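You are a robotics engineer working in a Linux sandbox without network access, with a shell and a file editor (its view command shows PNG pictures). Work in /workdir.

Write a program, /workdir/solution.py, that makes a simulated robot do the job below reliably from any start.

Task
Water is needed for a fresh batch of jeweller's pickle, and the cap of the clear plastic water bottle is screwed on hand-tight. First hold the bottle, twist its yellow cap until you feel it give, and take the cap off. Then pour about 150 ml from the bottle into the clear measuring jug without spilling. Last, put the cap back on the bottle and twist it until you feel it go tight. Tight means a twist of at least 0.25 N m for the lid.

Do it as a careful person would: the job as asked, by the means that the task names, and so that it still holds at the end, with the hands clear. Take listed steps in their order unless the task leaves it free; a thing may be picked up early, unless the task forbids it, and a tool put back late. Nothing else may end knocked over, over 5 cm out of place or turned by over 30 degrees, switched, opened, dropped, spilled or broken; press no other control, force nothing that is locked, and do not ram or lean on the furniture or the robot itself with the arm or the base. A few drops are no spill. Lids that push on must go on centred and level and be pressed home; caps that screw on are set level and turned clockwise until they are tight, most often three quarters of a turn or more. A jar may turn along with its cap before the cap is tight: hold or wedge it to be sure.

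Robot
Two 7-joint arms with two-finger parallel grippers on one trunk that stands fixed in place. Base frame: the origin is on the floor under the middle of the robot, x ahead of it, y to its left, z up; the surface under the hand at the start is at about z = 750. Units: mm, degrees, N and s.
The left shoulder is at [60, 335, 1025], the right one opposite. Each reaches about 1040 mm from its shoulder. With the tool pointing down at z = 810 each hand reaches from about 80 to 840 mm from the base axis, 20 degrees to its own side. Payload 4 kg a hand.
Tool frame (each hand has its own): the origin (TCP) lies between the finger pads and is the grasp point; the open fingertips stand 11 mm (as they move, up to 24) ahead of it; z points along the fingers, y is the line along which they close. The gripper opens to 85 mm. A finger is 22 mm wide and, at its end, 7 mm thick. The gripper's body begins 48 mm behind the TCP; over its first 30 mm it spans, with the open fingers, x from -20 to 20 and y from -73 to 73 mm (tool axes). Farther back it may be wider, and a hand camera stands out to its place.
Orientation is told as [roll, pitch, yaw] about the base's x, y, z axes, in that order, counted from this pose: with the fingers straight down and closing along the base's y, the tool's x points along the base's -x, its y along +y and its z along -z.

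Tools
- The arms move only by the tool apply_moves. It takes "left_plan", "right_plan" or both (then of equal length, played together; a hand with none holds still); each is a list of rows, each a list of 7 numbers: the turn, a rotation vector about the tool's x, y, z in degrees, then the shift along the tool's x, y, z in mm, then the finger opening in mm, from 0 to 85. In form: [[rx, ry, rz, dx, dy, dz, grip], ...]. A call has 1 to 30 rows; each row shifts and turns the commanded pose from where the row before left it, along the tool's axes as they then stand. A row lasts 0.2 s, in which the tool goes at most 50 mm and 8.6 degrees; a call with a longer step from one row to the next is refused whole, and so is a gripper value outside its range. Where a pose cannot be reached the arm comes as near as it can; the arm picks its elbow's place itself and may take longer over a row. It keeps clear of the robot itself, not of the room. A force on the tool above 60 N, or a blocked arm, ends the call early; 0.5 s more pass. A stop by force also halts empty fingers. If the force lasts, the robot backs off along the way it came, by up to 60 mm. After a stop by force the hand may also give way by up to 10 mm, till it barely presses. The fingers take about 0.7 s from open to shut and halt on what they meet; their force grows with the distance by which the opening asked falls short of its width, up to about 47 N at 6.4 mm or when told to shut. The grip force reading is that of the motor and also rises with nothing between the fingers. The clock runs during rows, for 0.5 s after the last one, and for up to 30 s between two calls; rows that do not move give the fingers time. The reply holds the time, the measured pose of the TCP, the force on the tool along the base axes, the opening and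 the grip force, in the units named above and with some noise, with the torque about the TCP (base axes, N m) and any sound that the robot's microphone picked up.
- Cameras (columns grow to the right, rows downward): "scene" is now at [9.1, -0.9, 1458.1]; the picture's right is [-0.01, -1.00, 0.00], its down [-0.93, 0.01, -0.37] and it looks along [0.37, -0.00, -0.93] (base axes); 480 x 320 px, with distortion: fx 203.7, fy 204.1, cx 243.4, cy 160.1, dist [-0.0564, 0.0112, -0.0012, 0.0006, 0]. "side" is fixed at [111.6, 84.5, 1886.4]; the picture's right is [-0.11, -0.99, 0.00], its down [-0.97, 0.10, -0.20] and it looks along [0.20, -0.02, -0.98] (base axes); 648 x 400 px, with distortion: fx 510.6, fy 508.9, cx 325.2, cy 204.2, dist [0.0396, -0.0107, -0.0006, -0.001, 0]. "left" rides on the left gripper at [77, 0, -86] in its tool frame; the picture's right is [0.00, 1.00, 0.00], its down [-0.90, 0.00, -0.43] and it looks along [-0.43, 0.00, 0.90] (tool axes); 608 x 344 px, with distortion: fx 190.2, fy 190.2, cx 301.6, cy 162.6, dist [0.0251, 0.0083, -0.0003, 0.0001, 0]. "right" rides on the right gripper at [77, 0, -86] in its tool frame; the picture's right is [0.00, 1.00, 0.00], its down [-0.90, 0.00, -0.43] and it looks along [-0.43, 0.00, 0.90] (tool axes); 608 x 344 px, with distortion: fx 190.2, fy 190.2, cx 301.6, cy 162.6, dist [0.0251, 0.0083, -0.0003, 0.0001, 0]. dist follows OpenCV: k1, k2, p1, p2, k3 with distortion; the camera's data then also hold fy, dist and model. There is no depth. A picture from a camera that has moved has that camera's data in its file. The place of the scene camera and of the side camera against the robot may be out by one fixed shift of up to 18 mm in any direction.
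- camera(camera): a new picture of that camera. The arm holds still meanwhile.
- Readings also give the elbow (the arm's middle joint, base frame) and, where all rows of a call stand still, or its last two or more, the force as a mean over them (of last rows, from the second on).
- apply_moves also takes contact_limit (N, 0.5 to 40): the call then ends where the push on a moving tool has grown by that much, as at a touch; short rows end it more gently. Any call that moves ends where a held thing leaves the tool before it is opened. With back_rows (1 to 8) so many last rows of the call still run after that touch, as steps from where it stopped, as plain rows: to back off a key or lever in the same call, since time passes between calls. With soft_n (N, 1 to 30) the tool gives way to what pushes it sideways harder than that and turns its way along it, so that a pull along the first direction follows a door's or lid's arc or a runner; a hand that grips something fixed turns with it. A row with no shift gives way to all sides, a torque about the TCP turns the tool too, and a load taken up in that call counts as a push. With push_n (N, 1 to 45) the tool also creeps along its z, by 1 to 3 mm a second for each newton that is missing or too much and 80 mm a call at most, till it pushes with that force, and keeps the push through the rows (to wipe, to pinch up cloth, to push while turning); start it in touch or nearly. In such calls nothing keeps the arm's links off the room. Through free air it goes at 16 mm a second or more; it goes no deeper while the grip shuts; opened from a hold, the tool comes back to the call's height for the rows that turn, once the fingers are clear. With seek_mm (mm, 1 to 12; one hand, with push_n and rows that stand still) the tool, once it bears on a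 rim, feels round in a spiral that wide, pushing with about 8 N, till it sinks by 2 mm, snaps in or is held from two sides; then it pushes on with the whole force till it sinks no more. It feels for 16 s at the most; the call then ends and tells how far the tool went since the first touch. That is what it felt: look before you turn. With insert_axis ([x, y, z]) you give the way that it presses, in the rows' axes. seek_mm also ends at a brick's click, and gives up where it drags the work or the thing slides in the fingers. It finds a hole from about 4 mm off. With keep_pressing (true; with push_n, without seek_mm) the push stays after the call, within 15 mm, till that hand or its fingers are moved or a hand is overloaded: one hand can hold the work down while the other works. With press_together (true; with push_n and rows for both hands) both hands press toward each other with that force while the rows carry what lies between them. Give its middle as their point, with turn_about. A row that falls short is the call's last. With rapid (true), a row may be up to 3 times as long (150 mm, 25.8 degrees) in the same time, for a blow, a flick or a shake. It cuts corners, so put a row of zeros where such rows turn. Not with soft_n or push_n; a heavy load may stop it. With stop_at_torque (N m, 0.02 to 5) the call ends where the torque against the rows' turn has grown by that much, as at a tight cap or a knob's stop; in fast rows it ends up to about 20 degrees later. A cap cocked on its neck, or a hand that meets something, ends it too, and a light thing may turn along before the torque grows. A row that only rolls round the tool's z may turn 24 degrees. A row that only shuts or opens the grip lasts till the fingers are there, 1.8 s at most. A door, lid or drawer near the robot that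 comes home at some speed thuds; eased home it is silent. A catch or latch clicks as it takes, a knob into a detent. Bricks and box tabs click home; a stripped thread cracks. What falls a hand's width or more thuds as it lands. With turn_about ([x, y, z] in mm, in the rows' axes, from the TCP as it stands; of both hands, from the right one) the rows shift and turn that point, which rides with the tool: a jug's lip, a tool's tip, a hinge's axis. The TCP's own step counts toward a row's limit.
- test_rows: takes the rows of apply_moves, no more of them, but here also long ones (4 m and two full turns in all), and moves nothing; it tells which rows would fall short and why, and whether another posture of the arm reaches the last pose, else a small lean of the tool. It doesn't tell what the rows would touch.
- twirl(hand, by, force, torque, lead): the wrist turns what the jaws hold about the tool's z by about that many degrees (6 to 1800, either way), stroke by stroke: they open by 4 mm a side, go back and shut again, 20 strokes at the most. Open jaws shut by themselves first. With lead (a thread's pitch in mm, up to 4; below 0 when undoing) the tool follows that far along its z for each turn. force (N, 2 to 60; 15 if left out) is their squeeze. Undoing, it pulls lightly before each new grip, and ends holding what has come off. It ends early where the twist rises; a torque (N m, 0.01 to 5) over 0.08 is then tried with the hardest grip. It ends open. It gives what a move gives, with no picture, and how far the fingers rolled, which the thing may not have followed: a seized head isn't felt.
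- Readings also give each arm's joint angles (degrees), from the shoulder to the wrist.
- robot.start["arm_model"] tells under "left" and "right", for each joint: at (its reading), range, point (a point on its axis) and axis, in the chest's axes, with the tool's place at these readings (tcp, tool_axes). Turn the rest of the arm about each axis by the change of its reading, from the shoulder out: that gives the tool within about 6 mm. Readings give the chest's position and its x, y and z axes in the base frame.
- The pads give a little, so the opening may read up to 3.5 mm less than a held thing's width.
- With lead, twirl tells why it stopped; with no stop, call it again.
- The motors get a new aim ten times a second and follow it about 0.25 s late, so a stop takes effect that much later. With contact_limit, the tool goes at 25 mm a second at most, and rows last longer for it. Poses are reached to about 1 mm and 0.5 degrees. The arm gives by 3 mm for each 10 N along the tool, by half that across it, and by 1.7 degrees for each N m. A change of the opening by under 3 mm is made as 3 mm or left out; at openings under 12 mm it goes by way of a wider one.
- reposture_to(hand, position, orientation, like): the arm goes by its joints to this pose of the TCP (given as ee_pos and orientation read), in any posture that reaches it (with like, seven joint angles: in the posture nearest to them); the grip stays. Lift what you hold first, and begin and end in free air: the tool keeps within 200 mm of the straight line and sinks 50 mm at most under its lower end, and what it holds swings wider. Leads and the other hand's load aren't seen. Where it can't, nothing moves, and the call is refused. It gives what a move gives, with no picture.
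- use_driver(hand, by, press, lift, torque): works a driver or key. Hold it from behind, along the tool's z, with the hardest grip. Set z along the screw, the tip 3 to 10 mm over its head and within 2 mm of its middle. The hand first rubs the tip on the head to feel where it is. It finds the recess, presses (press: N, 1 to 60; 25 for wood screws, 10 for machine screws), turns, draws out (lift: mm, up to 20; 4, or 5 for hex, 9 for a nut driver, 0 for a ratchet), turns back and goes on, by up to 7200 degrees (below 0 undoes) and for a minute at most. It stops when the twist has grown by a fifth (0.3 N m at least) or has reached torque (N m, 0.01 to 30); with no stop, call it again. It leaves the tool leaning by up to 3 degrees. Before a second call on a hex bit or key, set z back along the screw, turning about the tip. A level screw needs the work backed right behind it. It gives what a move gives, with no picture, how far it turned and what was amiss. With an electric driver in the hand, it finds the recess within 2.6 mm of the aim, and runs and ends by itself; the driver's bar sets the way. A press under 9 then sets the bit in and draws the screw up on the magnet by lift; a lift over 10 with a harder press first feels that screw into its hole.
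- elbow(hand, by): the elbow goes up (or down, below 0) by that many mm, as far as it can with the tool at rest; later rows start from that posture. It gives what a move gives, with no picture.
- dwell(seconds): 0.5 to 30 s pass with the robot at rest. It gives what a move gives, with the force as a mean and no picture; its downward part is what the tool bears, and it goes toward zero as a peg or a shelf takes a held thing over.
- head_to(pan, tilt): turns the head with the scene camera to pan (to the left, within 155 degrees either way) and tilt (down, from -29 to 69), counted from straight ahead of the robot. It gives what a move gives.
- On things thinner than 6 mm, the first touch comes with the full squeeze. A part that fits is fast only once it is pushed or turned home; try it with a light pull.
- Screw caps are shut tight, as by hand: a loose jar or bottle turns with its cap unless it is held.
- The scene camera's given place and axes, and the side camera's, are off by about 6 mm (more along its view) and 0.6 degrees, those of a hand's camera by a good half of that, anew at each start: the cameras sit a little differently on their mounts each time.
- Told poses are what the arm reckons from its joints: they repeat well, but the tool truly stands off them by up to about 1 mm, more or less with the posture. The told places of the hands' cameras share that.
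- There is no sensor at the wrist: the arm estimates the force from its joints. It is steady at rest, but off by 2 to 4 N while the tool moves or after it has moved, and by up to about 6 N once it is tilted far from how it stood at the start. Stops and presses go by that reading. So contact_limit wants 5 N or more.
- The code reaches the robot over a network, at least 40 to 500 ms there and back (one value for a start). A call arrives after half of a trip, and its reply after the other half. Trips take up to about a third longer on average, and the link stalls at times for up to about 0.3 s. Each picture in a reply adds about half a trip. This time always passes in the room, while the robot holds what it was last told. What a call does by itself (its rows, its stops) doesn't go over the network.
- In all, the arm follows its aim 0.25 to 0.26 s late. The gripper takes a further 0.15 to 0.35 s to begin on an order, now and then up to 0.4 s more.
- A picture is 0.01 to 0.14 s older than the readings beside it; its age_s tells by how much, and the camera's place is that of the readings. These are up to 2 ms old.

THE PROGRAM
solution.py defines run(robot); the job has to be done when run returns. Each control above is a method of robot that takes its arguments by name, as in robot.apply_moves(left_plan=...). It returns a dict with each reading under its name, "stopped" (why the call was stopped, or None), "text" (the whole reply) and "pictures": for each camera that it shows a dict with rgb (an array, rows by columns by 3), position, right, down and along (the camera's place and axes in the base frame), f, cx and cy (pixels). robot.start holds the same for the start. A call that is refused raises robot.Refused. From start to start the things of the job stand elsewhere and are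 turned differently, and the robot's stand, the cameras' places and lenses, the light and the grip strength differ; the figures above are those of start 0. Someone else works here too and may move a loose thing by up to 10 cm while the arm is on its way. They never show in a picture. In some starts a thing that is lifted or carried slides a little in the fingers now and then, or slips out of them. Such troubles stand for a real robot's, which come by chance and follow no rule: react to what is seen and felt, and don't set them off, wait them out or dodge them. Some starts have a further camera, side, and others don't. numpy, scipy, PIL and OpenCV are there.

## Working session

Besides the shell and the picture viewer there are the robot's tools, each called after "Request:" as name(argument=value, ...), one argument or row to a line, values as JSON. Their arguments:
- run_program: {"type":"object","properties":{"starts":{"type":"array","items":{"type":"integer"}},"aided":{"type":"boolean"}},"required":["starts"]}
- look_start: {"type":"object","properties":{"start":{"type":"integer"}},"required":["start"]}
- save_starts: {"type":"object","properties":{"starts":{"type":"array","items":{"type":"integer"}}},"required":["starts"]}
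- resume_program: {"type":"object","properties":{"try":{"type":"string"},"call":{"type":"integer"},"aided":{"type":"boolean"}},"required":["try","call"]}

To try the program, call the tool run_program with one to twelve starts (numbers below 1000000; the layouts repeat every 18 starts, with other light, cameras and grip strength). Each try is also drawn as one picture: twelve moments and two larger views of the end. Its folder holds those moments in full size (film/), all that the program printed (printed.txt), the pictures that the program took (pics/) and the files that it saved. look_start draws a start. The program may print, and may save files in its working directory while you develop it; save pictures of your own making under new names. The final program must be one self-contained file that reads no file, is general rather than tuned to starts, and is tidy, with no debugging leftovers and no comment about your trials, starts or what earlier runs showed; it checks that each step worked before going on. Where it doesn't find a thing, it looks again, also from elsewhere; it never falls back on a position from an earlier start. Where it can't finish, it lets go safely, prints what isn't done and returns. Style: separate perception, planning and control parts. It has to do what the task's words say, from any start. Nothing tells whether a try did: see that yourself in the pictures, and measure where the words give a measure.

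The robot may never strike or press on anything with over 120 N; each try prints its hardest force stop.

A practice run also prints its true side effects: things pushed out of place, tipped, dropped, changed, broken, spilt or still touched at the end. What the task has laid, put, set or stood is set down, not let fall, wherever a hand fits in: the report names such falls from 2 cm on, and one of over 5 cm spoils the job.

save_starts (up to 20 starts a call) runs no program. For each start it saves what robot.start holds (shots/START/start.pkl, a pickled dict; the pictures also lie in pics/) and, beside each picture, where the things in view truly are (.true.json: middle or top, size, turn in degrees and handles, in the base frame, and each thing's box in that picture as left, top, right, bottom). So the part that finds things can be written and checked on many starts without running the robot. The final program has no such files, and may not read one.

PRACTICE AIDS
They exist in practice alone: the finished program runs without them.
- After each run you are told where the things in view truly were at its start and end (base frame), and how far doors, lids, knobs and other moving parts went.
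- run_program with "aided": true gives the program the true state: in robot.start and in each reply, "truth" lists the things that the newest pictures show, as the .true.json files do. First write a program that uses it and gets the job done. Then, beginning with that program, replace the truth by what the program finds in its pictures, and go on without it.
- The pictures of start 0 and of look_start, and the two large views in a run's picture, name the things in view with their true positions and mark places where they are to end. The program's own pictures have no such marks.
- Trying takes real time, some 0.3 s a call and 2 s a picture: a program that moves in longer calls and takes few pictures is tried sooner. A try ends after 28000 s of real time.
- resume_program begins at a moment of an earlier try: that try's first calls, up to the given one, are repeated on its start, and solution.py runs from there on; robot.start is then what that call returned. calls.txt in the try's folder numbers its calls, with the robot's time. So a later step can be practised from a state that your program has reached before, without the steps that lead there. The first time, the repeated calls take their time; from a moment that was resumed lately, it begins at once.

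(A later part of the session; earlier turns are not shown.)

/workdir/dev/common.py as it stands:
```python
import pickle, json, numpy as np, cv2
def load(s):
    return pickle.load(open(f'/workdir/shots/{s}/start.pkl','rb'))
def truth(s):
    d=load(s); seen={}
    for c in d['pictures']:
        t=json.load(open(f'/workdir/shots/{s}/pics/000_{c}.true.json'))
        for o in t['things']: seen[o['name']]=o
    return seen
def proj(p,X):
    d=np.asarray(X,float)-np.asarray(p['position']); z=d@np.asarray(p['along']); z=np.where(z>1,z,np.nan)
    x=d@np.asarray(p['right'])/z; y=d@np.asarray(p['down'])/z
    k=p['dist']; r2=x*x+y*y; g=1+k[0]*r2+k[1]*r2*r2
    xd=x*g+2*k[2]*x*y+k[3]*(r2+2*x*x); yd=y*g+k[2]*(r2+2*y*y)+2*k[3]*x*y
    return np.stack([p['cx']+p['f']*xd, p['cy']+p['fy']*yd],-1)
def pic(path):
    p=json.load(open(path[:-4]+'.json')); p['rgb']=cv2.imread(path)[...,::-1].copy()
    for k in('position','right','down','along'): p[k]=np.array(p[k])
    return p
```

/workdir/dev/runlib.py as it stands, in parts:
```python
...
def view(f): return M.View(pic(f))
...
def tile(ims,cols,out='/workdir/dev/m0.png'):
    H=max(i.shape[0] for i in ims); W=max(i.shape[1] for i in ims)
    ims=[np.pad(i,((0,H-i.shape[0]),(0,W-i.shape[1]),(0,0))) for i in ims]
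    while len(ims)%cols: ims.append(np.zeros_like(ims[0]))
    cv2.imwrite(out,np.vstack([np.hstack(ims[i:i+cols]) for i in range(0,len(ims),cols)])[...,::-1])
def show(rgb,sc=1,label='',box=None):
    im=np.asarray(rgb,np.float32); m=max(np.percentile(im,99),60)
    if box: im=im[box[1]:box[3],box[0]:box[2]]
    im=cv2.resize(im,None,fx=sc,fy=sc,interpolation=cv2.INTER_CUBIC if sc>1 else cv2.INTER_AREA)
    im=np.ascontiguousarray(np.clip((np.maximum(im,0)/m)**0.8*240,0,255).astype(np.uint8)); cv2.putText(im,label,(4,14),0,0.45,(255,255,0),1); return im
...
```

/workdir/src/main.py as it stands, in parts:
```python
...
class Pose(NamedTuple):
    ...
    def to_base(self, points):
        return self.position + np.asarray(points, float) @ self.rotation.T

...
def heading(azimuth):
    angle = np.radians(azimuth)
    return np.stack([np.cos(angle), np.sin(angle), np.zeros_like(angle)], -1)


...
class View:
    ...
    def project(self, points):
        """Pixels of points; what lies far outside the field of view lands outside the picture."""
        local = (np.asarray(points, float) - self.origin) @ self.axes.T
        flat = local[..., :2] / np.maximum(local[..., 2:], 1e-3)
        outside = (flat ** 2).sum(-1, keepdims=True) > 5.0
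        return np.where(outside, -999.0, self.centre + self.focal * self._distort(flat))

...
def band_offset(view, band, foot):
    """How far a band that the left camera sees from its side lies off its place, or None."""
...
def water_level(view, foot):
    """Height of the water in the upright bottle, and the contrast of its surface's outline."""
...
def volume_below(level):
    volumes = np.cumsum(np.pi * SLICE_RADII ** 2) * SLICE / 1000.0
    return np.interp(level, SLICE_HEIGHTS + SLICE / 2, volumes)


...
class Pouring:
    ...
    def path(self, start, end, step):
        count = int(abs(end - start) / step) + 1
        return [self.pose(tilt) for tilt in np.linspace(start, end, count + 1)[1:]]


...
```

Request:
run_program(
  starts=[1020,1021,1022,1023,1024,1025,1026,1027,1028,1029,1030,1031],
)

```text
start 1020: the program ran to its end; ended at 378 s after 156 calls; force stops 0; side effects: none; picture: runs/019_start1020/film.png
truly, at the start (base frame, mm): water bottle middle [266.0, 90.0, 856.0], turned -2.0 degrees; measuring jug middle [345.0, -266.0, 822.0], turned 79.0 degrees; lid middle [266.0, 90.0, 960.0], turned -2.0 degrees; lilac case lid middle [522.0, 104.0, 822.0], turned to -0.0 degrees (shut 0.0, open 105.0); torch igniter button middle [665.0, 275.0, 897.0], slid to -0.0 (shut 0.0, open 5.0); lilac case middle [521.0, 104.0, 784.0], turned 90.0 degrees; torch gas knob middle [665.0, 300.0, 875.0], turned to 0.0 degrees (shut 0.0, open 120.0); steel heat shield middle [539.0, -45.0, 785.0], turned 90.0 degrees; butane blowtorch middle [665.0, 260.0, 821.0], turned 90.0 degrees; butane can middle [563.0, 400.0, 833.0], turned 90.0 degrees; third hand swivel middle [640.0, -71.0, 818.0], turned to 0.0 degrees (shut -80.0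, open 80.0); third hand arm middle [660.0, -101.0, 818.0], turned to 0.0 degrees (shut -25.0, open 50.0)
truly, at the end (base frame, mm): water bottle middle [265.0, 87.0, 856.0], turned -2.0 degrees; measuring jug middle [345.0, -266.0, 822.0], turned 79.0 degrees; lid middle [265.0, 87.0, 960.0], turned 118.0 degrees; brush pot middle [510.0, -430.0, 792.0], turned 90.0 degrees; bench lamp middle [610.0, -526.0, 985.0], turned 90.0 degrees; lamp button middle [564.0, -566.0, 776.0], slid to -0.0 (shut 0.0, open 3.0); lilac case lid middle [522.0, 104.0, 822.0], turned to -0.0 degrees (shut 0.0, open 105.0); flux brush middle [484.0, -289.0, 753.0], turned 94.0 degrees; flux dish middle [570.0, -300.0, 760.0], turned 90.0 degrees; lilac case middle [521.0, 104.0, 784.0], turned 90.0 degrees; torch igniter button middle [665.0, 275.0, 897.0], slid to -0.0 (shut 0.0, open 5.0)
truly, parts that move: lilac case lid turns from 0 (shut) to 105 (open) degrees: -0 at the start, -0 to -0 on the way, -0 at the end; torch igniter button slides from 0 (shut) to 5 (open) mm: -0 at the start, -0 to -0 on the way, -0 at the end; torch gas knob turns from 0 (shut) to 120 (open) degrees: 0 at the start, 0 to 0 on the way, 0 at the end; third hand swivel turns from -80 (shut) to 80 (open) degrees: 0 at the start, 0 to 0 on the way, 0 at the end; third hand arm turns from -25 (shut) to 50 (open) degrees: 0 at the start, 0 to 0 on the way, 0 at the end; third hand jaw turns from 0 (shut) to 10 (open) degrees: -0 at the start, -0 to -0 on the way, -0 at the end; lamp button slides from 0 (shut) to 3 (open) mm: -0 at the start, -0 to -0 on the way, -0 at the end; brass tweezers arm turns from 0 (shut) to 4 (open) degrees: -0 at the start, -0 to -0 on the way, -0 at the end
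Poured about 158 ml.
The cap went tight after 277 degrees.

start 1021: the program ran to its end; ended at 451 s after 183 calls; force stops 0; side effects: none; picture: runs/019_start1021/film.png
truly, at the start (base frame, mm): water bottle middle [398.0, 84.0, 856.0], turned -70.0 degrees; measuring jug middle [385.0, -107.0, 822.0], turned -52.0 degrees; lid middle [398.0, 84.0, 960.0], turned -70.0 degrees
truly, at the end (base frame, mm): water bottle middle [402.0, 52.0, 856.0], turned -72.0 degrees; measuring jug middle [385.0, -107.0, 822.0], turned -52.0 degrees; lid middle [402.0, 52.0, 960.0], turned 80.0 degrees; flux brush middle [534.0, -339.0, 753.0], turned 94.0 degrees; lilac case lid middle [572.0, 53.0, 822.0], turned to -0.0 degrees (shut 0.0, open 105.0); quench bowl middle [605.0, -225.0, 773.0], turned 90.0 degrees; brush pot middle [560.0, -480.0, 792.0], turned 90.0 degrees; torch igniter button middle [715.0, 225.0, 897.0], slid to -0.0 (shut 0.0, open 5.0); steel heat shield middle [589.0, -95.0, 785.0], turned 90.0 degrees; flux dish middle [620.0, -350.0, 760.0], turned 90.0 degrees; lilac case middle [572.0, 53.0, 784.0], turned 90.0 degrees; torch gas knob middle [715.0, 250.0, 875.0], turned to 0.0 degrees (shut 0.0, open 120.0); butane can middle [620.0, 350.0, 833.0], turned 90.0 degrees; third hand jaw middle [720.0, -189.0, 826.0], turned to -0.0 degrees (shut 0.0, open 10.0); third hand swivel middle [690.0, -121.0, 818.0], turned to 0.0 degrees (shut -80.0, open 80.0); third hand arm middle [710.0, -151.0, 818.0], turned to 0.0 degrees (shut -25.0, open 50.0)
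truly, parts that move: lilac case lid turns from 0 (shut) to 105 (open) degrees: -0 at the start, -0 to -0 on the way, -0 at the end; third hand swivel turns from -80 (shut) to 80 (open) degrees: 0 at the start, 0 to 0 on the way, 0 at the end; third hand arm turns from -25 (shut) to 50 (open) degrees: 0 at the start, 0 to 0 on the way, 0 at the end; third hand jaw turns from 0 (shut) to 10 (open) degrees: -0 at the start, -0 to -0 on the way, -0 at the end; torch igniter button slides from 0 (shut) to 5 (open) mm: -0 at the start, -0 to -0 on the way, -0 at the end; torch gas knob turns from 0 (shut) to 120 (open) degrees: 0 at the start, 0 to 0 on the way, 0 at the end
Poured about 150 ml.
The cap went tight after 274 degrees.

start 1022: the program ran to its end; ended at 332 s after 144 calls; force stops 0; side effects: none; picture: runs/019_start1022/film.png
truly, at the start (base frame, mm): water bottle middle [421.0, 310.0, 856.0], turned 97.0 degrees; measuring jug middle [362.0, -18.0, 822.0], turned 41.0 degrees; lid middle [421.0, 310.0, 960.0], turned 97.0 degrees; butane can middle [530.0, 388.0, 833.0], turned 90.0 degrees; lilac case lid middle [572.0, 54.0, 822.0], turned to -0.0 degrees (shut 0.0, open 105.0); ring cone middle [550.0, 488.0, 789.0], turned 90.0 degrees; steel heat shield middle [589.0, -95.0, 785.0], turned 90.0 degrees; lilac case middle [571.0, 54.0, 784.0], turned 90.0 degrees; vice jaw middle [624.0, 590.0, 803.0], slid to 0.0 (shut 0.0, open 38.0); torch igniter button middle [715.0, 225.0, 897.0], slid to -0.0 (shut 0.0, open 5.0); torch gas knob middle [715.0, 250.0, 875.0], turned to 0.0 degrees (shut 0.0, open 120.0)
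truly, at the end (base frame, mm): water bottle middle [421.0, 309.0, 856.0], turned 96.0 degrees; measuring jug middle [362.0, -18.0, 822.0], turned 41.0 degrees; lid middle [421.0, 309.0, 960.0], turned -144.0 degrees; butane can middle [530.0, 388.0, 833.0], turned 90.0 degrees; torch igniter button middle [715.0, 225.0, 897.0], slid to -0.0 (shut 0.0, open 5.0); torch gas knob middle [715.0, 250.0, 875.0], turned to 0.0 degrees (shut 0.0, open 120.0); ring cone middle [550.0, 488.0, 789.0], turned 90.0 degrees; lilac case lid middle [572.0, 54.0, 822.0], turned to -0.0 degrees (shut 0.0, open 105.0); butane blowtorch middle [715.0, 210.0, 821.0], turned 90.0 degrees; flux brush middle [535.0, -339.0, 753.0], turned 94.0 degrees; steel heat shield middle [589.0, -95.0, 785.0], turned 90.0 degrees; lilac case middle [571.0, 54.0, 784.0], turned 90.0 degrees; quench bowl middle [605.0, -225.0, 773.0], turned 90.0 degrees; vice jaw middle [624.0, 590.0, 803.0], slid to 0.0 (shut 0.0, open 38.0); wide silver ring middle [740.0, 330.0, 760.0], turned 90.0 degrees; silver ingot middle [740.0, 380.0, 760.0], turned 170.0 degrees
truly, parts that move: lilac case lid turns from 0 (shut) to 105 (open) degrees: -0 at the start, -0 to -0 on the way, -0 at the end; vice jaw slides from 0 (shut) to 38 (open) mm: 0 at the start, 0 to 0 on the way, 0 at the end; torch igniter button slides from 0 (shut) to 5 (open) mm: -0 at the start, -0 to -0 on the way, -0 at the end; torch gas knob turns from 0 (shut) to 120 (open) degrees: 0 at the start, 0 to 0 on the way, 0 at the end; third hand swivel turns from -80 (shut) to 80 (open) degrees: 0 at the start, 0 to 0 on the way, 0 at the end; third hand arm turns from -25 (shut) to 50 (open) degrees: 0 at the start, 0 to 0 on the way, 0 at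 the end; third hand jaw turns from 0 (shut) to 10 (open) degrees: -0 at the start, -0 to -0 on the way, -0 at the end
Poured about 153 ml.
The cap went tight after 273 degrees.

start 1023: the program ran to its end; ended at 427 s after 163 calls; force stops 0; side effects: none; picture: runs/019_start1023/film.png
truly, at the start (base frame, mm): water bottle middle [212.0, 148.0, 856.0], turned -155.0 degrees; measuring jug middle [271.0, -121.0, 822.0], turned -70.0 degrees; butane can middle [430.0, 400.0, 833.0], turned 90.0 degrees; lid middle [212.0, 148.0, 960.0], turned -155.0 degrees; torch gas knob middle [665.0, 300.0, 875.0], turned to 0.0 degrees (shut 0.0, open 120.0); ring cone middle [450.0, 500.0, 789.0], turned 90.0 degrees; butane blowtorch middle [665.0, 259.0, 821.0], turned 90.0 degrees; lilac case lid middle [522.0, 103.0, 822.0], turned to -0.0 degrees (shut 0.0, open 105.0); vice jaw middle [574.0, 640.0, 803.0], slid to 0.0 (shut 0.0, open 38.0); steel heat shield middle [539.0, -45.0, 785.0], turned 90.0 degrees; silver ingot middle [690.0, 430.0, 760.0], turned 170.0 degrees; wide silver ring middle [690.0, 380.0, 760.0], turned 90.0 degrees; silver disc middle [687.0, 475.0, 755.0], turned 90.0 degrees; felt tray middle [710.0, 430.0, 756.0], turned 90.0 degrees; vice crank middle [649.0, 657.0, 797.0], turned to 0.0 degrees (shut 0.0, open 3420.0); lilac case middle [522.0, 103.0, 784.0], turned 90.0 degrees
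truly, at the end (base frame, mm): water bottle middle [205.0, 130.0, 856.0], turned -158.0 degrees; measuring jug middle [271.0, -121.0, 822.0], turned -69.0 degrees; lid middle [205.0, 130.0, 960.0], turned 90.0 degrees; flux brush middle [484.0, -289.0, 753.0], turned 94.0 degrees; butane can middle [430.0, 400.0, 833.0], turned 90.0 degrees; brush pot middle [510.0, -430.0, 792.0], turned 90.0 degrees; quench bowl middle [555.0, -175.0, 773.0], turned 90.0 degrees; flux dish middle [570.0, -300.0, 760.0], turned 90.0 degrees; lilac case lid middle [522.0, 103.0, 822.0], turned to -0.0 degrees (shut 0.0, open 105.0)
truly, parts that move: torch gas knob turns from 0 (shut) to 120 (open) degrees: 0 at the start, 0 to 0 on the way, 0 at the end; lilac case lid turns from 0 (shut) to 105 (open) degrees: -0 at the start, -0 to -0 on the way, -0 at the end; vice jaw slides from 0 (shut) to 38 (open) mm: 0 at the start, 0 to 0 on the way, 0 at the end; vice crank turns from 0 (shut) to 3420 (open) degrees: 0 at the start, 0 to 0 on the way, 0 at the end; third hand swivel turns from -80 (shut) to 80 (open) degrees: 0 at the start, 0 to 0 on the way, 0 at the end; third hand arm turns from -25 (shut) to 50 (open) degrees: 0 at the start, 0 to 0 on the way, 0 at the end; third hand jaw turns from 0 (shut) to 10 (open) degrees: -0 at the start, -0 to -0 on the way, -0 at the end; torch igniter button slides from 0 (shut) to 5 (open) mm: -0 at the start, -0 to -0 on the way, -0 at the end
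Poured about 154 ml.
The cap went tight after 277 degrees.

start 1024: the program ran to its end; ended at 440 s after 190 calls; force stops 0; side effects: none; picture: runs/019_start1024/film.png
truly, at the start (base frame, mm): water bottle middle [396.0, 290.0, 856.0], turned -86.0 degrees; measuring jug middle [505.0, -262.0, 822.0], turned -178.0 degrees; lid middle [396.0, 290.0, 960.0], turned -86.0 degrees; butane can middle [583.0, 350.0, 833.0], turned 90.0 degrees
truly, at the end (base frame, mm): water bottle middle [395.0, 290.0, 856.0], turned -78.0 degrees; measuring jug middle [505.0, -262.0, 822.0], turned -178.0 degrees; lid middle [395.0, 290.0, 960.0], turned 60.0 degrees; butane can middle [583.0, 350.0, 833.0], turned 90.0 degrees; ring cone middle [603.0, 450.0, 789.0], turned 90.0 degrees; brush pot middle [660.0, -480.0, 792.0], turned 90.0 degrees; flux brush middle [635.0, -339.0, 753.0], turned 94.0 degrees; lilac case lid middle [672.0, 54.0, 822.0], turned to -0.0 degrees (shut 0.0, open 105.0); bench lamp middle [760.0, -576.0, 985.0], turned 90.0 degrees
truly, parts that move: third hand jaw turns from 0 (shut) to 10 (open) degrees: -0 at the start, -0 to -0 on the way, -0 at the end; third hand swivel turns from -80 (shut) to 80 (open) degrees: 0 at the start, 0 to 0 on the way, 0 at the end; third hand arm turns from -25 (shut) to 50 (open) degrees: 0 at the start, 0 to 0 on the way, 0 at the end; lilac case lid turns from 0 (shut) to 105 (open) degrees: -0 at the start, -0 to -0 on the way, -0 at the end; torch igniter button slides from 0 (shut) to 5 (open) mm: -0 at the start, -0 to -0 on the way, -0 at the end; torch gas knob turns from 0 (shut) to 120 (open) degrees: 0 at the start, 0 to 0 on the way, 0 at the end; lamp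 button slides from 0 (shut) to 3 (open) mm: -0 at the start, -0 to -0 on the way, -0 at the end
Poured about 148 ml.
The cap went tight after 274 degrees.

start 1025: the program ran to its end; ended at 430 s after 192 calls; force stops 0; side effects: none; picture: runs/019_start1025/film.png
truly, at the start (base frame, mm): water bottle middle [392.0, 223.0, 856.0], turned -104.0 degrees; measuring jug middle [376.0, -319.0, 822.0], turned -95.0 degrees; lid middle [392.0, 223.0, 960.0], turned -104.0 degrees; steel heat shield middle [539.0, -45.0, 785.0], turned 90.0 degrees; lilac case lid middle [522.0, 103.0, 822.0], turned to -0.0 degrees (shut 0.0, open 105.0); third hand swivel middle [640.0, -71.0, 818.0], turned to 0.0 degrees (shut -80.0, open 80.0); third hand arm middle [660.0, -101.0, 818.0], turned to 0.0 degrees (shut -25.0, open 50.0); third hand jaw middle [670.0, -139.0, 826.0], turned to -0.0 degrees (shut 0.0, open 10.0); quench bowl middle [555.0, -175.0, 773.0], turned 90.0 degrees; butane can middle [404.0, 400.0, 833.0], turned 90.0 degrees; lilac case middle [522.0, 103.0, 784.0], turned 90.0 degrees; third hand stand middle [640.0, -72.0, 781.0], turned 90.0 degrees; torch igniter button middle [665.0, 275.0, 897.0], slid to -0.0 (shut 0.0, open 5.0); flux brush middle [484.0, -289.0, 753.0], turned 94.0 degrees; torch gas knob middle [665.0, 300.0, 875.0], turned to 0.0 degrees (shut 0.0, open 120.0); flux dish middle [570.0, -300.0, 760.0], turned 90.0 degrees
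truly, at the end (base frame, mm): water bottle middle [370.0, 203.0, 856.0], turned -123.0 degrees; measuring jug middle [376.0, -319.0, 822.0], turned -95.0 degrees; lid middle [370.0, 203.0, 960.0], turned 6.0 degrees; bench lamp middle [610.0, -526.0, 985.0], turned 90.0 degrees; butane can middle [404.0, 400.0, 833.0], turned 90.0 degrees; brush pot middle [510.0, -430.0, 792.0], turned 90.0 degrees; lamp button middle [564.0, -566.0, 776.0], slid to -0.0 (shut 0.0, open 3.0); torch igniter button middle [665.0, 275.0, 897.0], slid to -0.0 (shut 0.0, open 5.0); flux brush middle [484.0, -289.0, 753.0], turned 94.0 degrees; torch gas knob middle [665.0, 300.0, 875.0], turned to 0.0 degrees (shut 0.0, open 120.0); lilac case lid middle [522.0, 103.0, 822.0], turned to -0.0 degrees (shut 0.0, open 105.0); ring cone middle [424.0, 500.0, 789.0], turned 90.0 degrees; flux dish middle [570.0, -300.0, 760.0], turned 90.0 degrees; bench lamp plug middle [550.0, -868.0, 900.0], turned -180.0 degrees; lilac case middle [522.0, 103.0, 784.0], turned 90.0 degrees
truly, parts that move: lilac case lid turns from 0 (shut) to 105 (open) degrees: -0 at the start, -0 to -0 on the way, -0 at the end; third hand swivel turns from -80 (shut) to 80 (open) degrees: 0 at the start, 0 to 0 on the way, 0 at the end; third hand arm turns from -25 (shut) to 50 (open) degrees: 0 at the start, 0 to 0 on the way, 0 at the end; third hand jaw turns from 0 (shut) to 10 (open) degrees: -0 at the start, -0 to -0 on the way, -0 at the end; torch igniter button slides from 0 (shut) to 5 (open) mm: -0 at the start, -0 to -0 on the way, -0 at the end; torch gas knob turns from 0 (shut) to 120 (open) degrees: 0 at the start, 0 to 0 on the way, 0 at the end; lamp button slides from 0 (shut) to 3 (open)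 mm: -0 at the start, -0 to -0 on the way, -0 at the end
Poured about 147 ml.
The cap went tight after 277 degrees.

start 1026: the program ran to its end; ended at 452 s after 197 calls; force stops 0; side effects: none; picture: runs/019_start1026/film.png
truly, at the start (base frame, mm): water bottle middle [392.0, 246.0, 856.0], turned 14.0 degrees; measuring jug middle [388.0, -236.0, 822.0], turned -81.0 degrees; lid middle [392.0, 246.0, 960.0], turned 14.0 degrees
truly, at the end (base frame, mm): water bottle middle [392.0, 245.0, 856.0], turned 12.0 degrees; measuring jug middle [388.0, -236.0, 822.0], turned -81.0 degrees; lid middle [392.0, 245.0, 960.0], turned 131.0 degrees; butane can middle [677.0, 350.0, 833.0], turned 90.0 degrees; brush pot middle [660.0, -480.0, 792.0], turned 90.0 degrees; lilac case lid middle [672.0, 54.0, 822.0], turned to -0.0 degrees (shut 0.0, open 105.0); flux brush middle [635.0, -339.0, 753.0], turned 94.0 degrees; lilac case middle [671.0, 54.0, 784.0], turned 90.0 degrees; bench lamp middle [760.0, -576.0, 985.0], turned 90.0 degrees
truly, parts that move: lilac case lid turns from 0 (shut) to 105 (open) degrees: -0 at the start, -0 to -0 on the way, -0 at the end; torch igniter button slides from 0 (shut) to 5 (open) mm: -0 at the start, -0 to -0 on the way, -0 at the end; torch gas knob turns from 0 (shut) to 120 (open) degrees: 0 at the start, 0 to 0 on the way, 0 at the end; third hand swivel turns from -80 (shut) to 80 (open) degrees: 0 at the start, 0 to 0 on the way, 0 at the end; third hand arm turns from -25 (shut) to 50 (open) degrees: 0 at the start, 0 to 0 on the way, 0 at the end; third hand jaw turns from 0 (shut) to 10 (open) degrees: -0 at the start, -0 to -0 on the way, -0 at the end
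Poured about 158 ml.
The cap went tight after 274 degrees.

start 1027: the program ran to its end; ended at 371 s after 164 calls; force stops 0; side effects: none; picture: runs/019_start1027/film.png
truly, at the start (base frame, mm): water bottle middle [216.0, 108.0, 856.0], turned 80.0 degrees; measuring jug middle [335.0, -232.0, 822.0], turned -131.0 degrees; lid middle [216.0, 108.0, 960.0], turned 80.0 degrees; butane can middle [422.0, 350.0, 833.0], turned 90.0 degrees; torch igniter button middle [665.0, 225.0, 897.0], slid to -0.0 (shut 0.0, open 5.0); steel heat shield middle [539.0, -95.0, 785.0], turned 90.0 degrees; torch gas knob middle [665.0, 250.0, 875.0], turned to 0.0 degrees (shut 0.0, open 120.0); lilac case lid middle [522.0, 53.0, 822.0], turned to -0.0 degrees (shut 0.0, open 105.0)
truly, at the end (base frame, mm): water bottle middle [216.0, 108.0, 856.0], turned 78.0 degrees; measuring jug middle [335.0, -232.0, 822.0], turned -130.0 degrees; lid middle [216.0, 108.0, 960.0], turned -161.0 degrees; brush pot middle [510.0, -480.0, 792.0], turned 90.0 degrees; flux brush middle [484.0, -339.0, 753.0], turned 94.0 degrees; lilac case lid middle [522.0, 53.0, 822.0], turned to -0.0 degrees (shut 0.0, open 105.0); bench lamp middle [610.0, -576.0, 985.0], turned 90.0 degrees; butane can middle [422.0, 350.0, 833.0], turned 90.0 degrees; flux dish middle [570.0, -350.0, 760.0], turned 90.0 degrees; lilac case middle [522.0, 53.0, 784.0], turned 90.0 degrees; quench bowl middle [555.0, -225.0, 773.0], turned 90.0 degrees; lamp button middle [564.0, -616.0, 776.0], slid to -0.0 (shut 0.0, open 3.0); steel heat shield middle [539.0, -95.0, 785.0], turned 90.0 degrees
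truly, parts that move: torch igniter button slides from 0 (shut) to 5 (open) mm: -0 at the start, -0 to -0 on the way, -0 at the end; torch gas knob turns from 0 (shut) to 120 (open) degrees: 0 at the start, 0 to 0 on the way, 0 at the end; lilac case lid turns from 0 (shut) to 105 (open) degrees: -0 at the start, -0 to -0 on the way, -0 at the end; third hand swivel turns from -80 (shut) to 80 (open) degrees: 0 at the start, 0 to 0 on the way, 0 at the end; third hand jaw turns from 0 (shut) to 10 (open) degrees: -0 at the start, -0 to -0 on the way, -0 at the end; third hand arm turns from -25 (shut) to 50 (open) degrees: 0 at the start, 0 to 0 on the way, 0 at the end; lamp button slides from 0 (shut) to 3 (open) mm: -0 at the start, -0 to -0 on the way, -0 at the end
Poured about 150 ml.
The cap went tight after 277 degrees.

start 1028: the program ran to its end; ended at 353 s after 142 calls; force stops 0; side effects: none; picture: runs/019_start1028/film.png
truly, at the start (base frame, mm): water bottle middle [286.0, -17.0, 856.0], turned 169.0 degrees; measuring jug middle [307.0, -328.0, 822.0], turned 169.0 degrees; lid middle [286.0, -17.0, 960.0], turned 169.0 degrees; brush pot middle [510.0, -430.0, 792.0], turned 90.0 degrees; lilac case lid middle [522.0, 104.0, 822.0], turned to -0.0 degrees (shut 0.0, open 105.0); bench lamp middle [610.0, -526.0, 985.0], turned 90.0 degrees
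truly, at the end (base frame, mm): water bottle middle [284.0, -19.0, 856.0], turned 163.0 degrees; measuring jug middle [307.0, -328.0, 822.0], turned 169.0 degrees; lid middle [284.0, -19.0, 960.0], turned -67.0 degrees; bench lamp middle [610.0, -526.0, 985.0], turned 90.0 degrees; brush pot middle [510.0, -430.0, 792.0], turned 90.0 degrees; lilac case lid middle [522.0, 104.0, 822.0], turned to -0.0 degrees (shut 0.0, open 105.0); lamp button middle [564.0, -566.0, 776.0], slid to -0.0 (shut 0.0, open 3.0); lilac case middle [521.0, 104.0, 784.0], turned 90.0 degrees; butane can middle [480.0, 322.0, 833.0], turned 90.0 degrees; steel heat shield middle [539.0, -45.0, 785.0], turned 90.0 degrees; flux brush middle [484.0, -289.0, 753.0], turned 94.0 degrees; bench lamp plug middle [550.0, -868.0, 900.0], turned -180.0 degrees
truly, parts that move: lilac case lid turns from 0 (shut) to 105 (open) degrees: -0 at the start, -0 to -0 on the way, -0 at the end; lamp button slides from 0 (shut) to 3 (open) mm: -0 at the start, -0 to -0 on the way, -0 at the end; third hand swivel turns from -80 (shut) to 80 (open) degrees: 0 at the start, 0 to 0 on the way, 0 at the end; third hand arm turns from -25 (shut) to 50 (open) degrees: 0 at the start, 0 to 0 on the way, 0 at the end; torch igniter button slides from 0 (shut) to 5 (open) mm: -0 at the start, -0 to -0 on the way, -0 at the end; torch gas knob turns from 0 (shut) to 120 (open) degrees: 0 at the start, 0 to 0 on the way, 0 at the end; third hand jaw turns from 0 (shut) to 10 (open) degrees: -0 at the start, -0 to -0 on the way, -0 at the end
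Poured about 146 ml.
The cap went tight after 277 degrees.

start 1029: the program ran to its end; ended at 315 s after 133 calls; force stops 0; side effects: none; picture: runs/019_start1029/film.png
truly, at the start (base frame, mm): water bottle middle [274.0, 76.0, 856.0], turned -170.0 degrees; measuring jug middle [306.0, -196.0, 822.0], turned -98.0 degrees; lid middle [274.0, 76.0, 960.0], turned -170.0 degrees; lilac case lid middle [572.0, 153.0, 822.0], turned to -0.0 degrees (shut 0.0, open 105.0)
truly, at the end (base frame, mm): water bottle middle [274.0, 74.0, 856.0], turned -174.0 degrees; measuring jug middle [306.0, -196.0, 822.0], turned -98.0 degrees; lid middle [274.0, 74.0, 960.0], turned -51.0 degrees; brush pot middle [560.0, -380.0, 792.0], turned 90.0 degrees; lilac case lid middle [572.0, 153.0, 822.0], turned to -0.0 degrees (shut 0.0, open 105.0); bench lamp middle [660.0, -476.0, 985.0], turned 90.0 degrees; butane can middle [530.0, 353.0, 833.0], turned 90.0 degrees; flux brush middle [534.0, -239.0, 753.0], turned 94.0 degrees
truly, parts that move: lilac case lid turns from 0 (shut) to 105 (open) degrees: -0 at the start, -0 to -0 on the way, -0 at the end; third hand swivel turns from -80 (shut) to 80 (open) degrees: 0 at the start, 0 to 0 on the way, 0 at the end; third hand arm turns from -25 (shut) to 50 (open) degrees: 0 at the start, 0 to 0 on the way, 0 at the end; third hand jaw turns from 0 (shut) to 10 (open) degrees: -0 at the start, -0 to -0 on the way, -0 at the end; lamp button slides from 0 (shut) to 3 (open) mm: -0 at the start, -0 to -0 on the way, -0 at the end
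Poured about 143 ml.
The cap went tight after 276 degrees.

start 1030: the program ran to its end; ended at 374 s after 171 calls; force stops 0; side effects: none; picture: runs/019_start1030/film.png
truly, at the start (base frame, mm): water bottle middle [215.0, 186.0, 856.0], turned -17.0 degrees; measuring jug middle [248.0, -26.0, 822.0], turned 99.0 degrees; lid middle [215.0, 186.0, 960.0], turned -17.0 degrees; butane can middle [413.0, 450.0, 833.0], turned 90.0 degrees; lilac case lid middle [522.0, 154.0, 822.0], turned to -0.0 degrees (shut 0.0, open 105.0); steel heat shield middle [538.0, 5.0, 785.0], turned 90.0 degrees; third hand swivel middle [640.0, -21.0, 818.0], turned to 0.0 degrees (shut -80.0, open 80.0); lilac case middle [521.0, 154.0, 784.0], turned 90.0 degrees; ring cone middle [433.0, 550.0, 789.0], turned 90.0 degrees; quench bowl middle [555.0, -125.0, 773.0], turned 90.0 degrees; third hand arm middle [660.0, -51.0, 818.0], turned to 0.0 degrees (shut -25.0, open 50.0); third hand jaw middle [670.0, -89.0, 826.0], turned to -0.0 degrees (shut 0.0, open 10.0); torch igniter button middle [665.0, 325.0, 897.0], slid to -0.0 (shut 0.0, open 5.0)
truly, at the end (base frame, mm): water bottle middle [216.0, 185.0, 856.0], turned -32.0 degrees; measuring jug middle [248.0, -26.0, 822.0], turned 99.0 degrees; lid middle [216.0, 185.0, 960.0], turned 95.0 degrees; flux brush middle [484.0, -239.0, 753.0], turned 94.0 degrees; butane can middle [413.0, 450.0, 833.0], turned 90.0 degrees; brush pot middle [510.0, -380.0, 792.0], turned 90.0 degrees; quench bowl middle [555.0, -125.0, 773.0], turned 90.0 degrees; flux dish middle [570.0, -250.0, 760.0], turned 90.0 degrees; lilac case lid middle [522.0, 154.0, 822.0], turned to -0.0 degrees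 (shut 0.0, open 105.0)
truly, parts that move: lilac case lid turns from 0 (shut) to 105 (open) degrees: -0 at the start, -0 to -0 on the way, -0 at the end; third hand swivel turns from -80 (shut) to 80 (open) degrees: 0 at the start, 0 to 0 on the way, 0 at the end; third hand arm turns from -25 (shut) to 50 (open) degrees: 0 at the start, 0 to 0 on the way, 0 at the end; third hand jaw turns from 0 (shut) to 10 (open) degrees: -0 at the start, -0 to -0 on the way, -0 at the end; torch igniter button slides from 0 (shut) to 5 (open) mm: -0 at the start, -0 to -0 on the way, -0 at the end; torch gas knob turns from 0 (shut) to 120 (open) degrees: 0 at the start, 0 to 0 on the way, 0 at the end
Poured about 165 ml.
The cap went tight after 281 degrees.

start 1031: the program ran to its end; ended at 401 s after 164 calls; force stops 0; side effects: none; picture: runs/019_start1031/film.png
truly, at the start (base frame, mm): water bottle middle [294.0, 76.0, 856.0], turned -20.0 degrees; measuring jug middle [247.0, -288.0, 822.0], turned 177.0 degrees; lid middle [294.0, 76.0, 960.0], turned -20.0 degrees; butane can middle [480.0, 220.0, 833.0], turned 90.0 degrees; lilac case lid middle [522.0, 54.0, 822.0], turned to -0.0 degrees (shut 0.0, open 105.0); torch igniter button middle [665.0, 225.0, 897.0], slid to -0.0 (shut 0.0, open 5.0); steel heat shield middle [539.0, -95.0, 785.0], turned 90.0 degrees; lilac case middle [521.0, 54.0, 784.0], turned 90.0 degrees; torch gas knob middle [665.0, 250.0, 875.0], turned to 0.0 degrees (shut 0.0, open 120.0)
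truly, at the end (base frame, mm): water bottle middle [294.0, 81.0, 856.0], turned -28.0 degrees; measuring jug middle [247.0, -288.0, 822.0], turned 177.0 degrees; lid middle [294.0, 81.0, 960.0], turned 114.0 degrees; butane can middle [480.0, 220.0, 833.0], turned 90.0 degrees; brush pot middle [510.0, -480.0, 792.0], turned 90.0 degrees; lilac case lid middle [522.0, 54.0, 822.0], turned to -0.0 degrees (shut 0.0, open 105.0); bench lamp middle [610.0, -576.0, 985.0], turned 90.0 degrees; flux brush middle [485.0, -339.0, 753.0], turned 94.0 degrees; torch igniter button middle [665.0, 225.0, 897.0], slid to -0.0 (shut 0.0, open 5.0); ring cone middle [500.0, 320.0, 789.0], turned 90.0 degrees; lilac case middle [521.0, 54.0, 784.0], turned 90.0 degrees; torch gas knob middle [665.0, 250.0, 875.0], turned to 0.0 degrees (shut 0.0, open 120.0); lamp button middle [564.0, -616.0, 776.0], slid to -0.0 (shut 0.0, open 3.0)
truly, parts that move: lilac case lid turns from 0 (shut) to 105 (open) degrees: -0 at the start, -0 to -0 on the way, -0 at the end; torch igniter button slides from 0 (shut) to 5 (open) mm: -0 at the start, -0 to -0 on the way, -0 at the end; torch gas knob turns from 0 (shut) to 120 (open) degrees: 0 at the start, 0 to 0 on the way, 0 at the end; lamp button slides from 0 (shut) to 3 (open) mm: -0 at the start, -0 to -0 on the way, -0 at the end; third hand swivel turns from -80 (shut) to 80 (open) degrees: 0 at the start, 0 to 0 on the way, 0 at the end; third hand arm turns from -25 (shut) to 50 (open) degrees: 0 at the start, 0 to 0 on the way, 0 at the end; third hand jaw turns from 0 (shut) to 10 (open) degrees: -0 at the start, -0 to -0 on the way, -0 at the end
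Poured about 158 ml.
The cap went tight after 278 degrees.
```

View /workdir/runs/019_start1030/film.png

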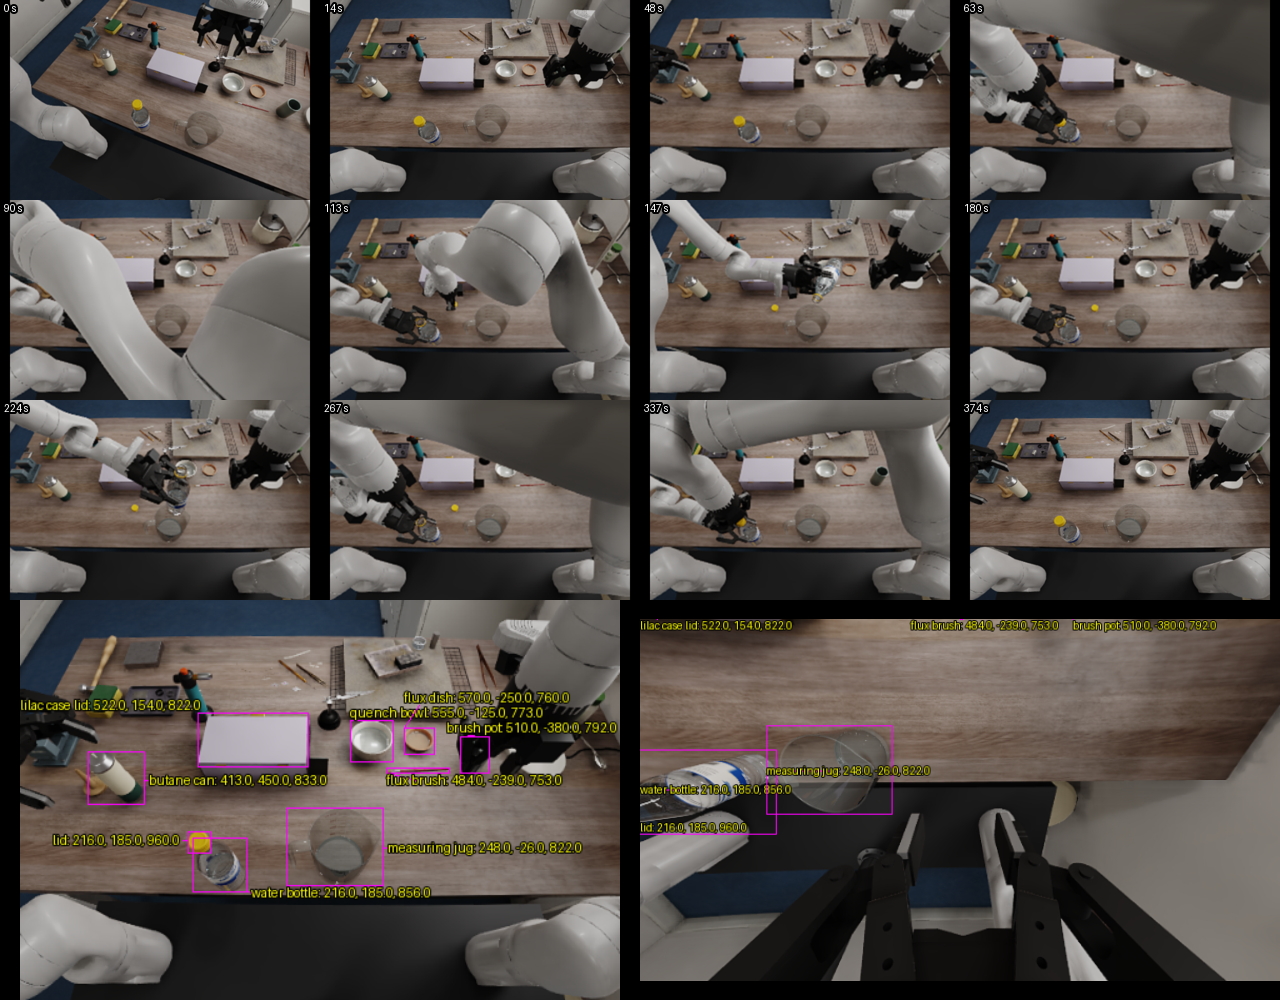

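```bash
cd /workdir/runs; ls 019_start1030 019_start1030/film; ls 019_start1030/pics | head -100 | tr '\n' ' '; echo; head -60 019_start1030/calls.txt | cut -c1-200; cat ../dev/runlib.py
```

```text
019_start1030:
calls.txt
film
film.png
pics
printed.txt
solution.py

019_start1030/film:
00_0s.png
01_14s.png
02_48s.png
03_63s.png
04_90s.png
05_113s.png
06_147s.png
07_180s.png
08_224s.png
09_267s.png
10_337s.png
11_374s.png
000_left.json 000_left.png 000_right.json 000_right.png 000_scene.json 000_scene.png 000_side.json 000_side.png 002_scene.json 002_scene.png 005_right.json 005_right.png 007_right.json 007_right.png 008_scene.json 008_scene.png 011_left.json 011_left.png 014_left.json 014_left.png 023_left.json 023_left.png 025_left.json 025_left.png 027_left.json 027_left.png 035_right.json 035_right.png 038_right.json 038_right.png 061_right.json 061_right.png 072_left.json 072_left.png 073_right.json 073_right.png 078_left.json 078_left.png 082_left.json 082_left.png 083_right.json 083_right.png 085_right.json 085_right.png 095_left.json 095_left.png 101_left.json 101_left.png 106_left.json 106_left.png 111_left.json 111_left.png 113_left.json 113_left.png 114_right.json 114_right.png 119_left.json 119_left.png 123_left.json 123_left.png 125_right.json 125_right.png 135_left.json 135_left.png 136_right.json 136_right.png 138_right.json 138_right.png 148_left.json 148_left.png 153_left.json 153_left.png 156_right.json 156_right.png 158_right.json 158_right.png 161_right.json 161_right.png 163_right.json 163_right.png 170_right.json 170_right.png 173_right.json 173_right.png 
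1 1.3 s head_to
2 1.4 s camera
3 11.4 s reposture_to
4 11.5 s camera
5 13.7 s reposture_to
6 13.8 s camera
7 13.9 s camera
8 25.8 s reposture_to
9 25.8 s camera
10 33.1 s reposture_to
11 33.2 s camera
12 35.0 s apply_moves
13 39.0 s reposture_to
14 43.9 s reposture_to
15 47.7 s reposture_to
16 49.5 s apply_moves
17 49.5 s camera
18 51.2 s apply_moves
19 51.3 s camera
20 52.7 s apply_moves
21 52.8 s camera
22 55.2 s apply_moves
23 57.3 s apply_moves
24 58.0 s apply_moves
25 63.3 s reposture_to
26 63.4 s camera
27 70.7 s reposture_to
28 70.8 s camera
29 71.6 s reposture_to
30 73.2 s apply_moves
31 75.0 s apply_moves
32 76.3 s apply_moves
33 77.5 s apply_moves
34 80.7 s apply_moves
35 84.0 s apply_moves
36 85.2 s apply_moves
37 87.7 s apply_moves
38 88.9 s apply_moves
39 89.8 s apply_moves
40 93.8 s apply_moves
41 95.0 s apply_moves
42 97.6 s apply_moves
43 98.8 s apply_moves
44 99.7 s apply_moves
45 103.9 s apply_moves
46 104.0 s camera
47 106.2 s apply_moves
48 113.4 s apply_moves
49 114.2 s apply_moves
50 117.4 s apply_moves
51 118.5 s apply_moves
52 121.9 s apply_moves
53 126.3 s reposture_to
54 127.9 s apply_moves
55 128.0 s camera
56 128.1 s camera
57 129.3 s apply_moves
58 131.8 s apply_moves
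59 133.4 s apply_moves
60 133.5 s camera
import sys,glob,json,os,numpy as np,cv2
sys.path.insert(0,'/workdir/src')
from common import pic
import main as M
def rundir(name): return name if os.path.isdir(name) else glob.glob('/workdir/runs/*'+name)[-1]
def shots(name):
    """my call number -> (file, record)"""
    d=rundir(name); rec=[r for r in json.load(open(d+'/rec.json')) if r['name']=='camera']
    fs=sorted((f for f in glob.glob(d+'/pics/*.png') if not os.path.basename(f).startswith('000')),key=lambda f:int(os.path.basename(f).split('_')[0]))
    return {r['n']:(f,r) for r,f in zip(rec,fs)}
def view(f): return M.View(pic(f))
def tr(r,name):
    for o in r['truth']:
        if o['name'].endswith(name):
            c=np.array(o['centre'],float)
            if name=='jug': c-=16*M.heading(o['yaw'])
            return c,o
    return None,None
def pose(r,h):
    return M.Pose(np.array(r['r'][h+'_ee_pos']),M.Rotation.from_euler('xyz',r['r'][h+'_orientation'],degrees=True).as_matrix()@M.FINGERS_DOWN)
def tile(ims,cols,out='/workdir/dev/m0.png'):
    H=max(i.shape[0] for i in ims); W=max(i.shape[1] for i in ims)
    ims=[np.pad(i,((0,H-i.shape[0]),(0,W-i.shape[1]),(0,0))) for i in ims]
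    while len(ims)%cols: ims.append(np.zeros_like(ims[0]))
    cv2.imwrite(out,np.vstack([np.hstack(ims[i:i+cols]) for i in range(0,len(ims),cols)])[...,::-1])
def show(rgb,sc=1,label='',box=None):
    im=np.asarray(rgb,np.float32); m=max(np.percentile(im,99),60)
    if box: im=im[box[1]:box[3],box[0]:box[2]]
    im=cv2.resize(im,None,fx=sc,fy=sc,interpolation=cv2.INTER_CUBIC if sc>1 else cv2.INTER_AREA)
    im=np.ascontiguousarray(np.clip((np.maximum(im,0)/m)**0.8*240,0,255).astype(np.uint8)); cv2.putText(im,label,(4,14),0,0.45,(255,255,0),1); return im
if __name__=='__main__':
    # runlib.py cols scale run:n,n,n ...
    cols,sc=int(sys.argv[1]),float(sys.argv[2]); ims=[]
    for a in sys.argv[3:]:
        name,ns=a.split(':'); S=shots(name)
        for n in ns.split(','): ims.append(show(pic(S[int(n)][0])['rgb'],sc,name+':'+n))
    tile(ims,cols)
```

```bash
cd /workdir/dev; cat common.py | head -40; cat ../runs/019_start1030/pics/072_left.json | head -c 900; echo; cat > lev.py <<'EOF'
import sys,glob,os,numpy as np,cv2
from runlib import *
M.note=lambda *a:None
def hand_pose(v):
    right,down,along=v.axes
    T=np.array([[0,1,0],[-0.90,0,-0.43],[-0.43,0,0.90]],float); T/=np.linalg.norm(T,axis=1,keepdims=True)
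    R=v.axes.T@T
    u,_,w=np.linalg.svd(R); R=u@w
    return M.Pose(v.origin-R@np.array([77,0,-86.]),R)
ims=[]
for d in sorted(glob.glob('/workdir/runs/%s_*'%sys.argv[1])):
    res=[]
    for f in sorted(glob.glob(d+'/pics/*_left.png'),key=lambda f:int(os.path.basename(f).split('_')[0])):
        v=view(f); p=hand_pose(v)
        if abs(p.rotation[2,2]+np.sin(np.radians(15)))>0.05: continue
        foot=p.to_base(M.FOOT_IN_TOOL)
        off=M.band_offset(v,M.RING,foot)
        if off is None or np.linalg.norm(off)>30: continue
        lv,c=M.water_level(v,foot+off)
        res.append((int(os.path.basename(f).split('_')[0]),f,v,foot+off,lv,c,foot[2]-750))
    print(d[-4:],' '.join('%d:%s%.0f(%.2f)'%(r[0],'^' if r[6]>20 else '',M.volume_below(r[4]),r[5]) for r in res))
    good=[r for r in res if r[5]>0.025]
    firsts=[r for r in good if r[6]>20][:1]
    for r in firsts+good[-1:]:
        n,f,v,foot,lv,c,_=r
        box=(190,20,420,300); sc=1.35
        im=show(v.rgb,sc,'%s:%d %.0f ml'%(d[-4:],n,M.volume_below(lv)),box)
        away=foot-v.origin
        arc=M.heading(np.degrees(np.arctan2(away[1],away[0]))+np.arange(-120,121,20.))
        rad=np.interp(lv,M.INSIDE_HEIGHTS,M.INSIDE_RADII)
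        for q in v.project(foot+lv*M.UP+rad*arc):
            cv2.circle(im,(int((q[0]+.5-box[0])*sc),int((q[1]+.5-box[1])*sc)),1,(255,0,0),-1)
        ims.append(im)
tile(ims[:12],6,'/workdir/dev/m0.png'); tile(ims[12:],6,'/workdir/dev/m1.png')
EOF
python3 lev.py 019
```

```text
import pickle, json, numpy as np, cv2
def load(s):
    return pickle.load(open(f'/workdir/shots/{s}/start.pkl','rb'))
def truth(s):
    d=load(s); seen={}
    for c in d['pictures']:
        t=json.load(open(f'/workdir/shots/{s}/pics/000_{c}.true.json'))
        for o in t['things']: seen[o['name']]=o
    return seen
def proj(p,X):
    d=np.asarray(X,float)-np.asarray(p['position']); z=d@np.asarray(p['along']); z=np.where(z>1,z,np.nan)
    x=d@np.asarray(p['right'])/z; y=d@np.asarray(p['down'])/z
    k=p['dist']; r2=x*x+y*y; g=1+k[0]*r2+k[1]*r2*r2
    xd=x*g+2*k[2]*x*y+k[3]*(r2+2*x*x); yd=y*g+k[2]*(r2+2*y*y)+2*k[3]*x*y
    return np.stack([p['cx']+p['f']*xd, p['cy']+p['fy']*yd],-1)
def pic(path):
    p=json.load(open(path[:-4]+'.json')); p['rgb']=cv2.imread(path)[...,::-1].copy()
    for k in('position','right','down','along'): p[k]=np.array(p[k])
    return p
{"position": [231.5, 247.2, 960.7], "right": [-0.9661, 0.2581, 0.0008], "down": [0.1665, 0.6258, -0.762], "along": [-0.1972, -0.736, -0.6476], "f": 190.2, "cx": 301.6, "cy": 162.6, "fy": 190.2, "dist": [0.0251, 0.0083, -0.0003, 0.0001, 0], "model": "radial", "age_s": 0.024}
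1020 69:300(0.05) 74:^301(0.06) 78:^301(0.06) 91:^230(0.05) 98:229(0.04) 102:209(0.04) 108:197(0.05) 110:197(0.05) 116:^221(0.04) 119:^197(0.05) 131:^143(0.06) 137:146(0.05)
1021 70:352(0.05) 76:^322(0.02) 79:^324(0.02) 85:^431(0.01) 90:360(0.06) 96:353(0.05) 101:^379(0.04) 104:^378(0.04) 117:^273(0.04) 123:270(0.04) 128:252(0.07) 133:240(0.07) 135:240(0.07) 141:^252(0.05) 144:^263(0.04) 156:^233(0.04) 162:242(0.04) 166:215(0.06) 172:201(0.06) 174:202(0.06)
1022 82:384(0.06) 87:^384(0.06) 91:^384(0.07) 104:^276(0.06) 117:^232(0.06) 123:230(0.07)
1023 69:300(0.05) 75:^345(0.02) 79:^336(0.03) 85:336(0.04) 90:307(0.06) 96:298(0.06) 100:^295(0.06) 104:^297(0.06) 117:^180(0.05) 130:^143(0.05) 136:161(0.05) 141:165(0.04) 146:151(0.04)
1024 43:297(0.04) 85:276(0.07) 90:^277(0.07) 94:^290(0.06) 106:^221(0.04) 112:230(0.03) 117:184(0.07) 122:172(0.07) 124:172(0.07) 129:^170(0.06) 133:^171(0.07) 144:^127(0.06) 150:49(0.05) 154:144(0.07) 160:124(0.06)
1025 89:307(0.05) 94:^307(0.05) 99:^308(0.05) 112:^211(0.06) 119:209(0.06) 124:213(0.06) 129:201(0.06) 131:201(0.06) 137:^199(0.06) 141:^230(0.04) 153:^225(0.04) 160:225(0.03) 164:172(0.06) 170:160(0.06) 172:160(0.06)
1026 87:311(0.06) 93:^312(0.06) 97:^319(0.06) 110:^236(0.02) 116:235(0.04) 120:219(0.05) 126:202(0.05) 128:202(0.05) 133:^225(0.02) 137:^228(0.03) 149:^188(0.06) 154:223(0.03) 159:170(0.06) 164:156(0.06) 166:154(0.06)
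1027 43:381(0.06) 86:365(0.07) 92:^363(0.06) 96:^363(0.07) 109:^254(0.07) 122:^213(0.07) 128:215(0.07)
1028 70:335(0.06) 75:^336(0.05) 79:^335(0.06) 92:^232(0.06) 106:^189(0.06) 112:194(0.06) 116:201(0.06) 122:184(0.06)
1029 24:351(0.04) 66:334(0.05) 72:^332(0.05) 76:^334(0.06) 90:^232(0.07) 103:^191(0.06) 109:187(0.06)
1030 72:352(0.06) 78:^353(0.05) 82:^353(0.06) 95:^254(0.05) 101:256(0.06) 106:259(0.06) 111:247(0.06) 113:247(0.06) 119:^247(0.06) 123:^249(0.06) 135:^222(0.03) 148:^187(0.04) 153:188(0.05)
1031 70:311(0.05) 75:^311(0.05) 79:^311(0.06) 92:^209(0.04) 106:^182(0.06) 112:131(0.05) 116:172(0.06) 122:153(0.06) 124:153(0.06)
```

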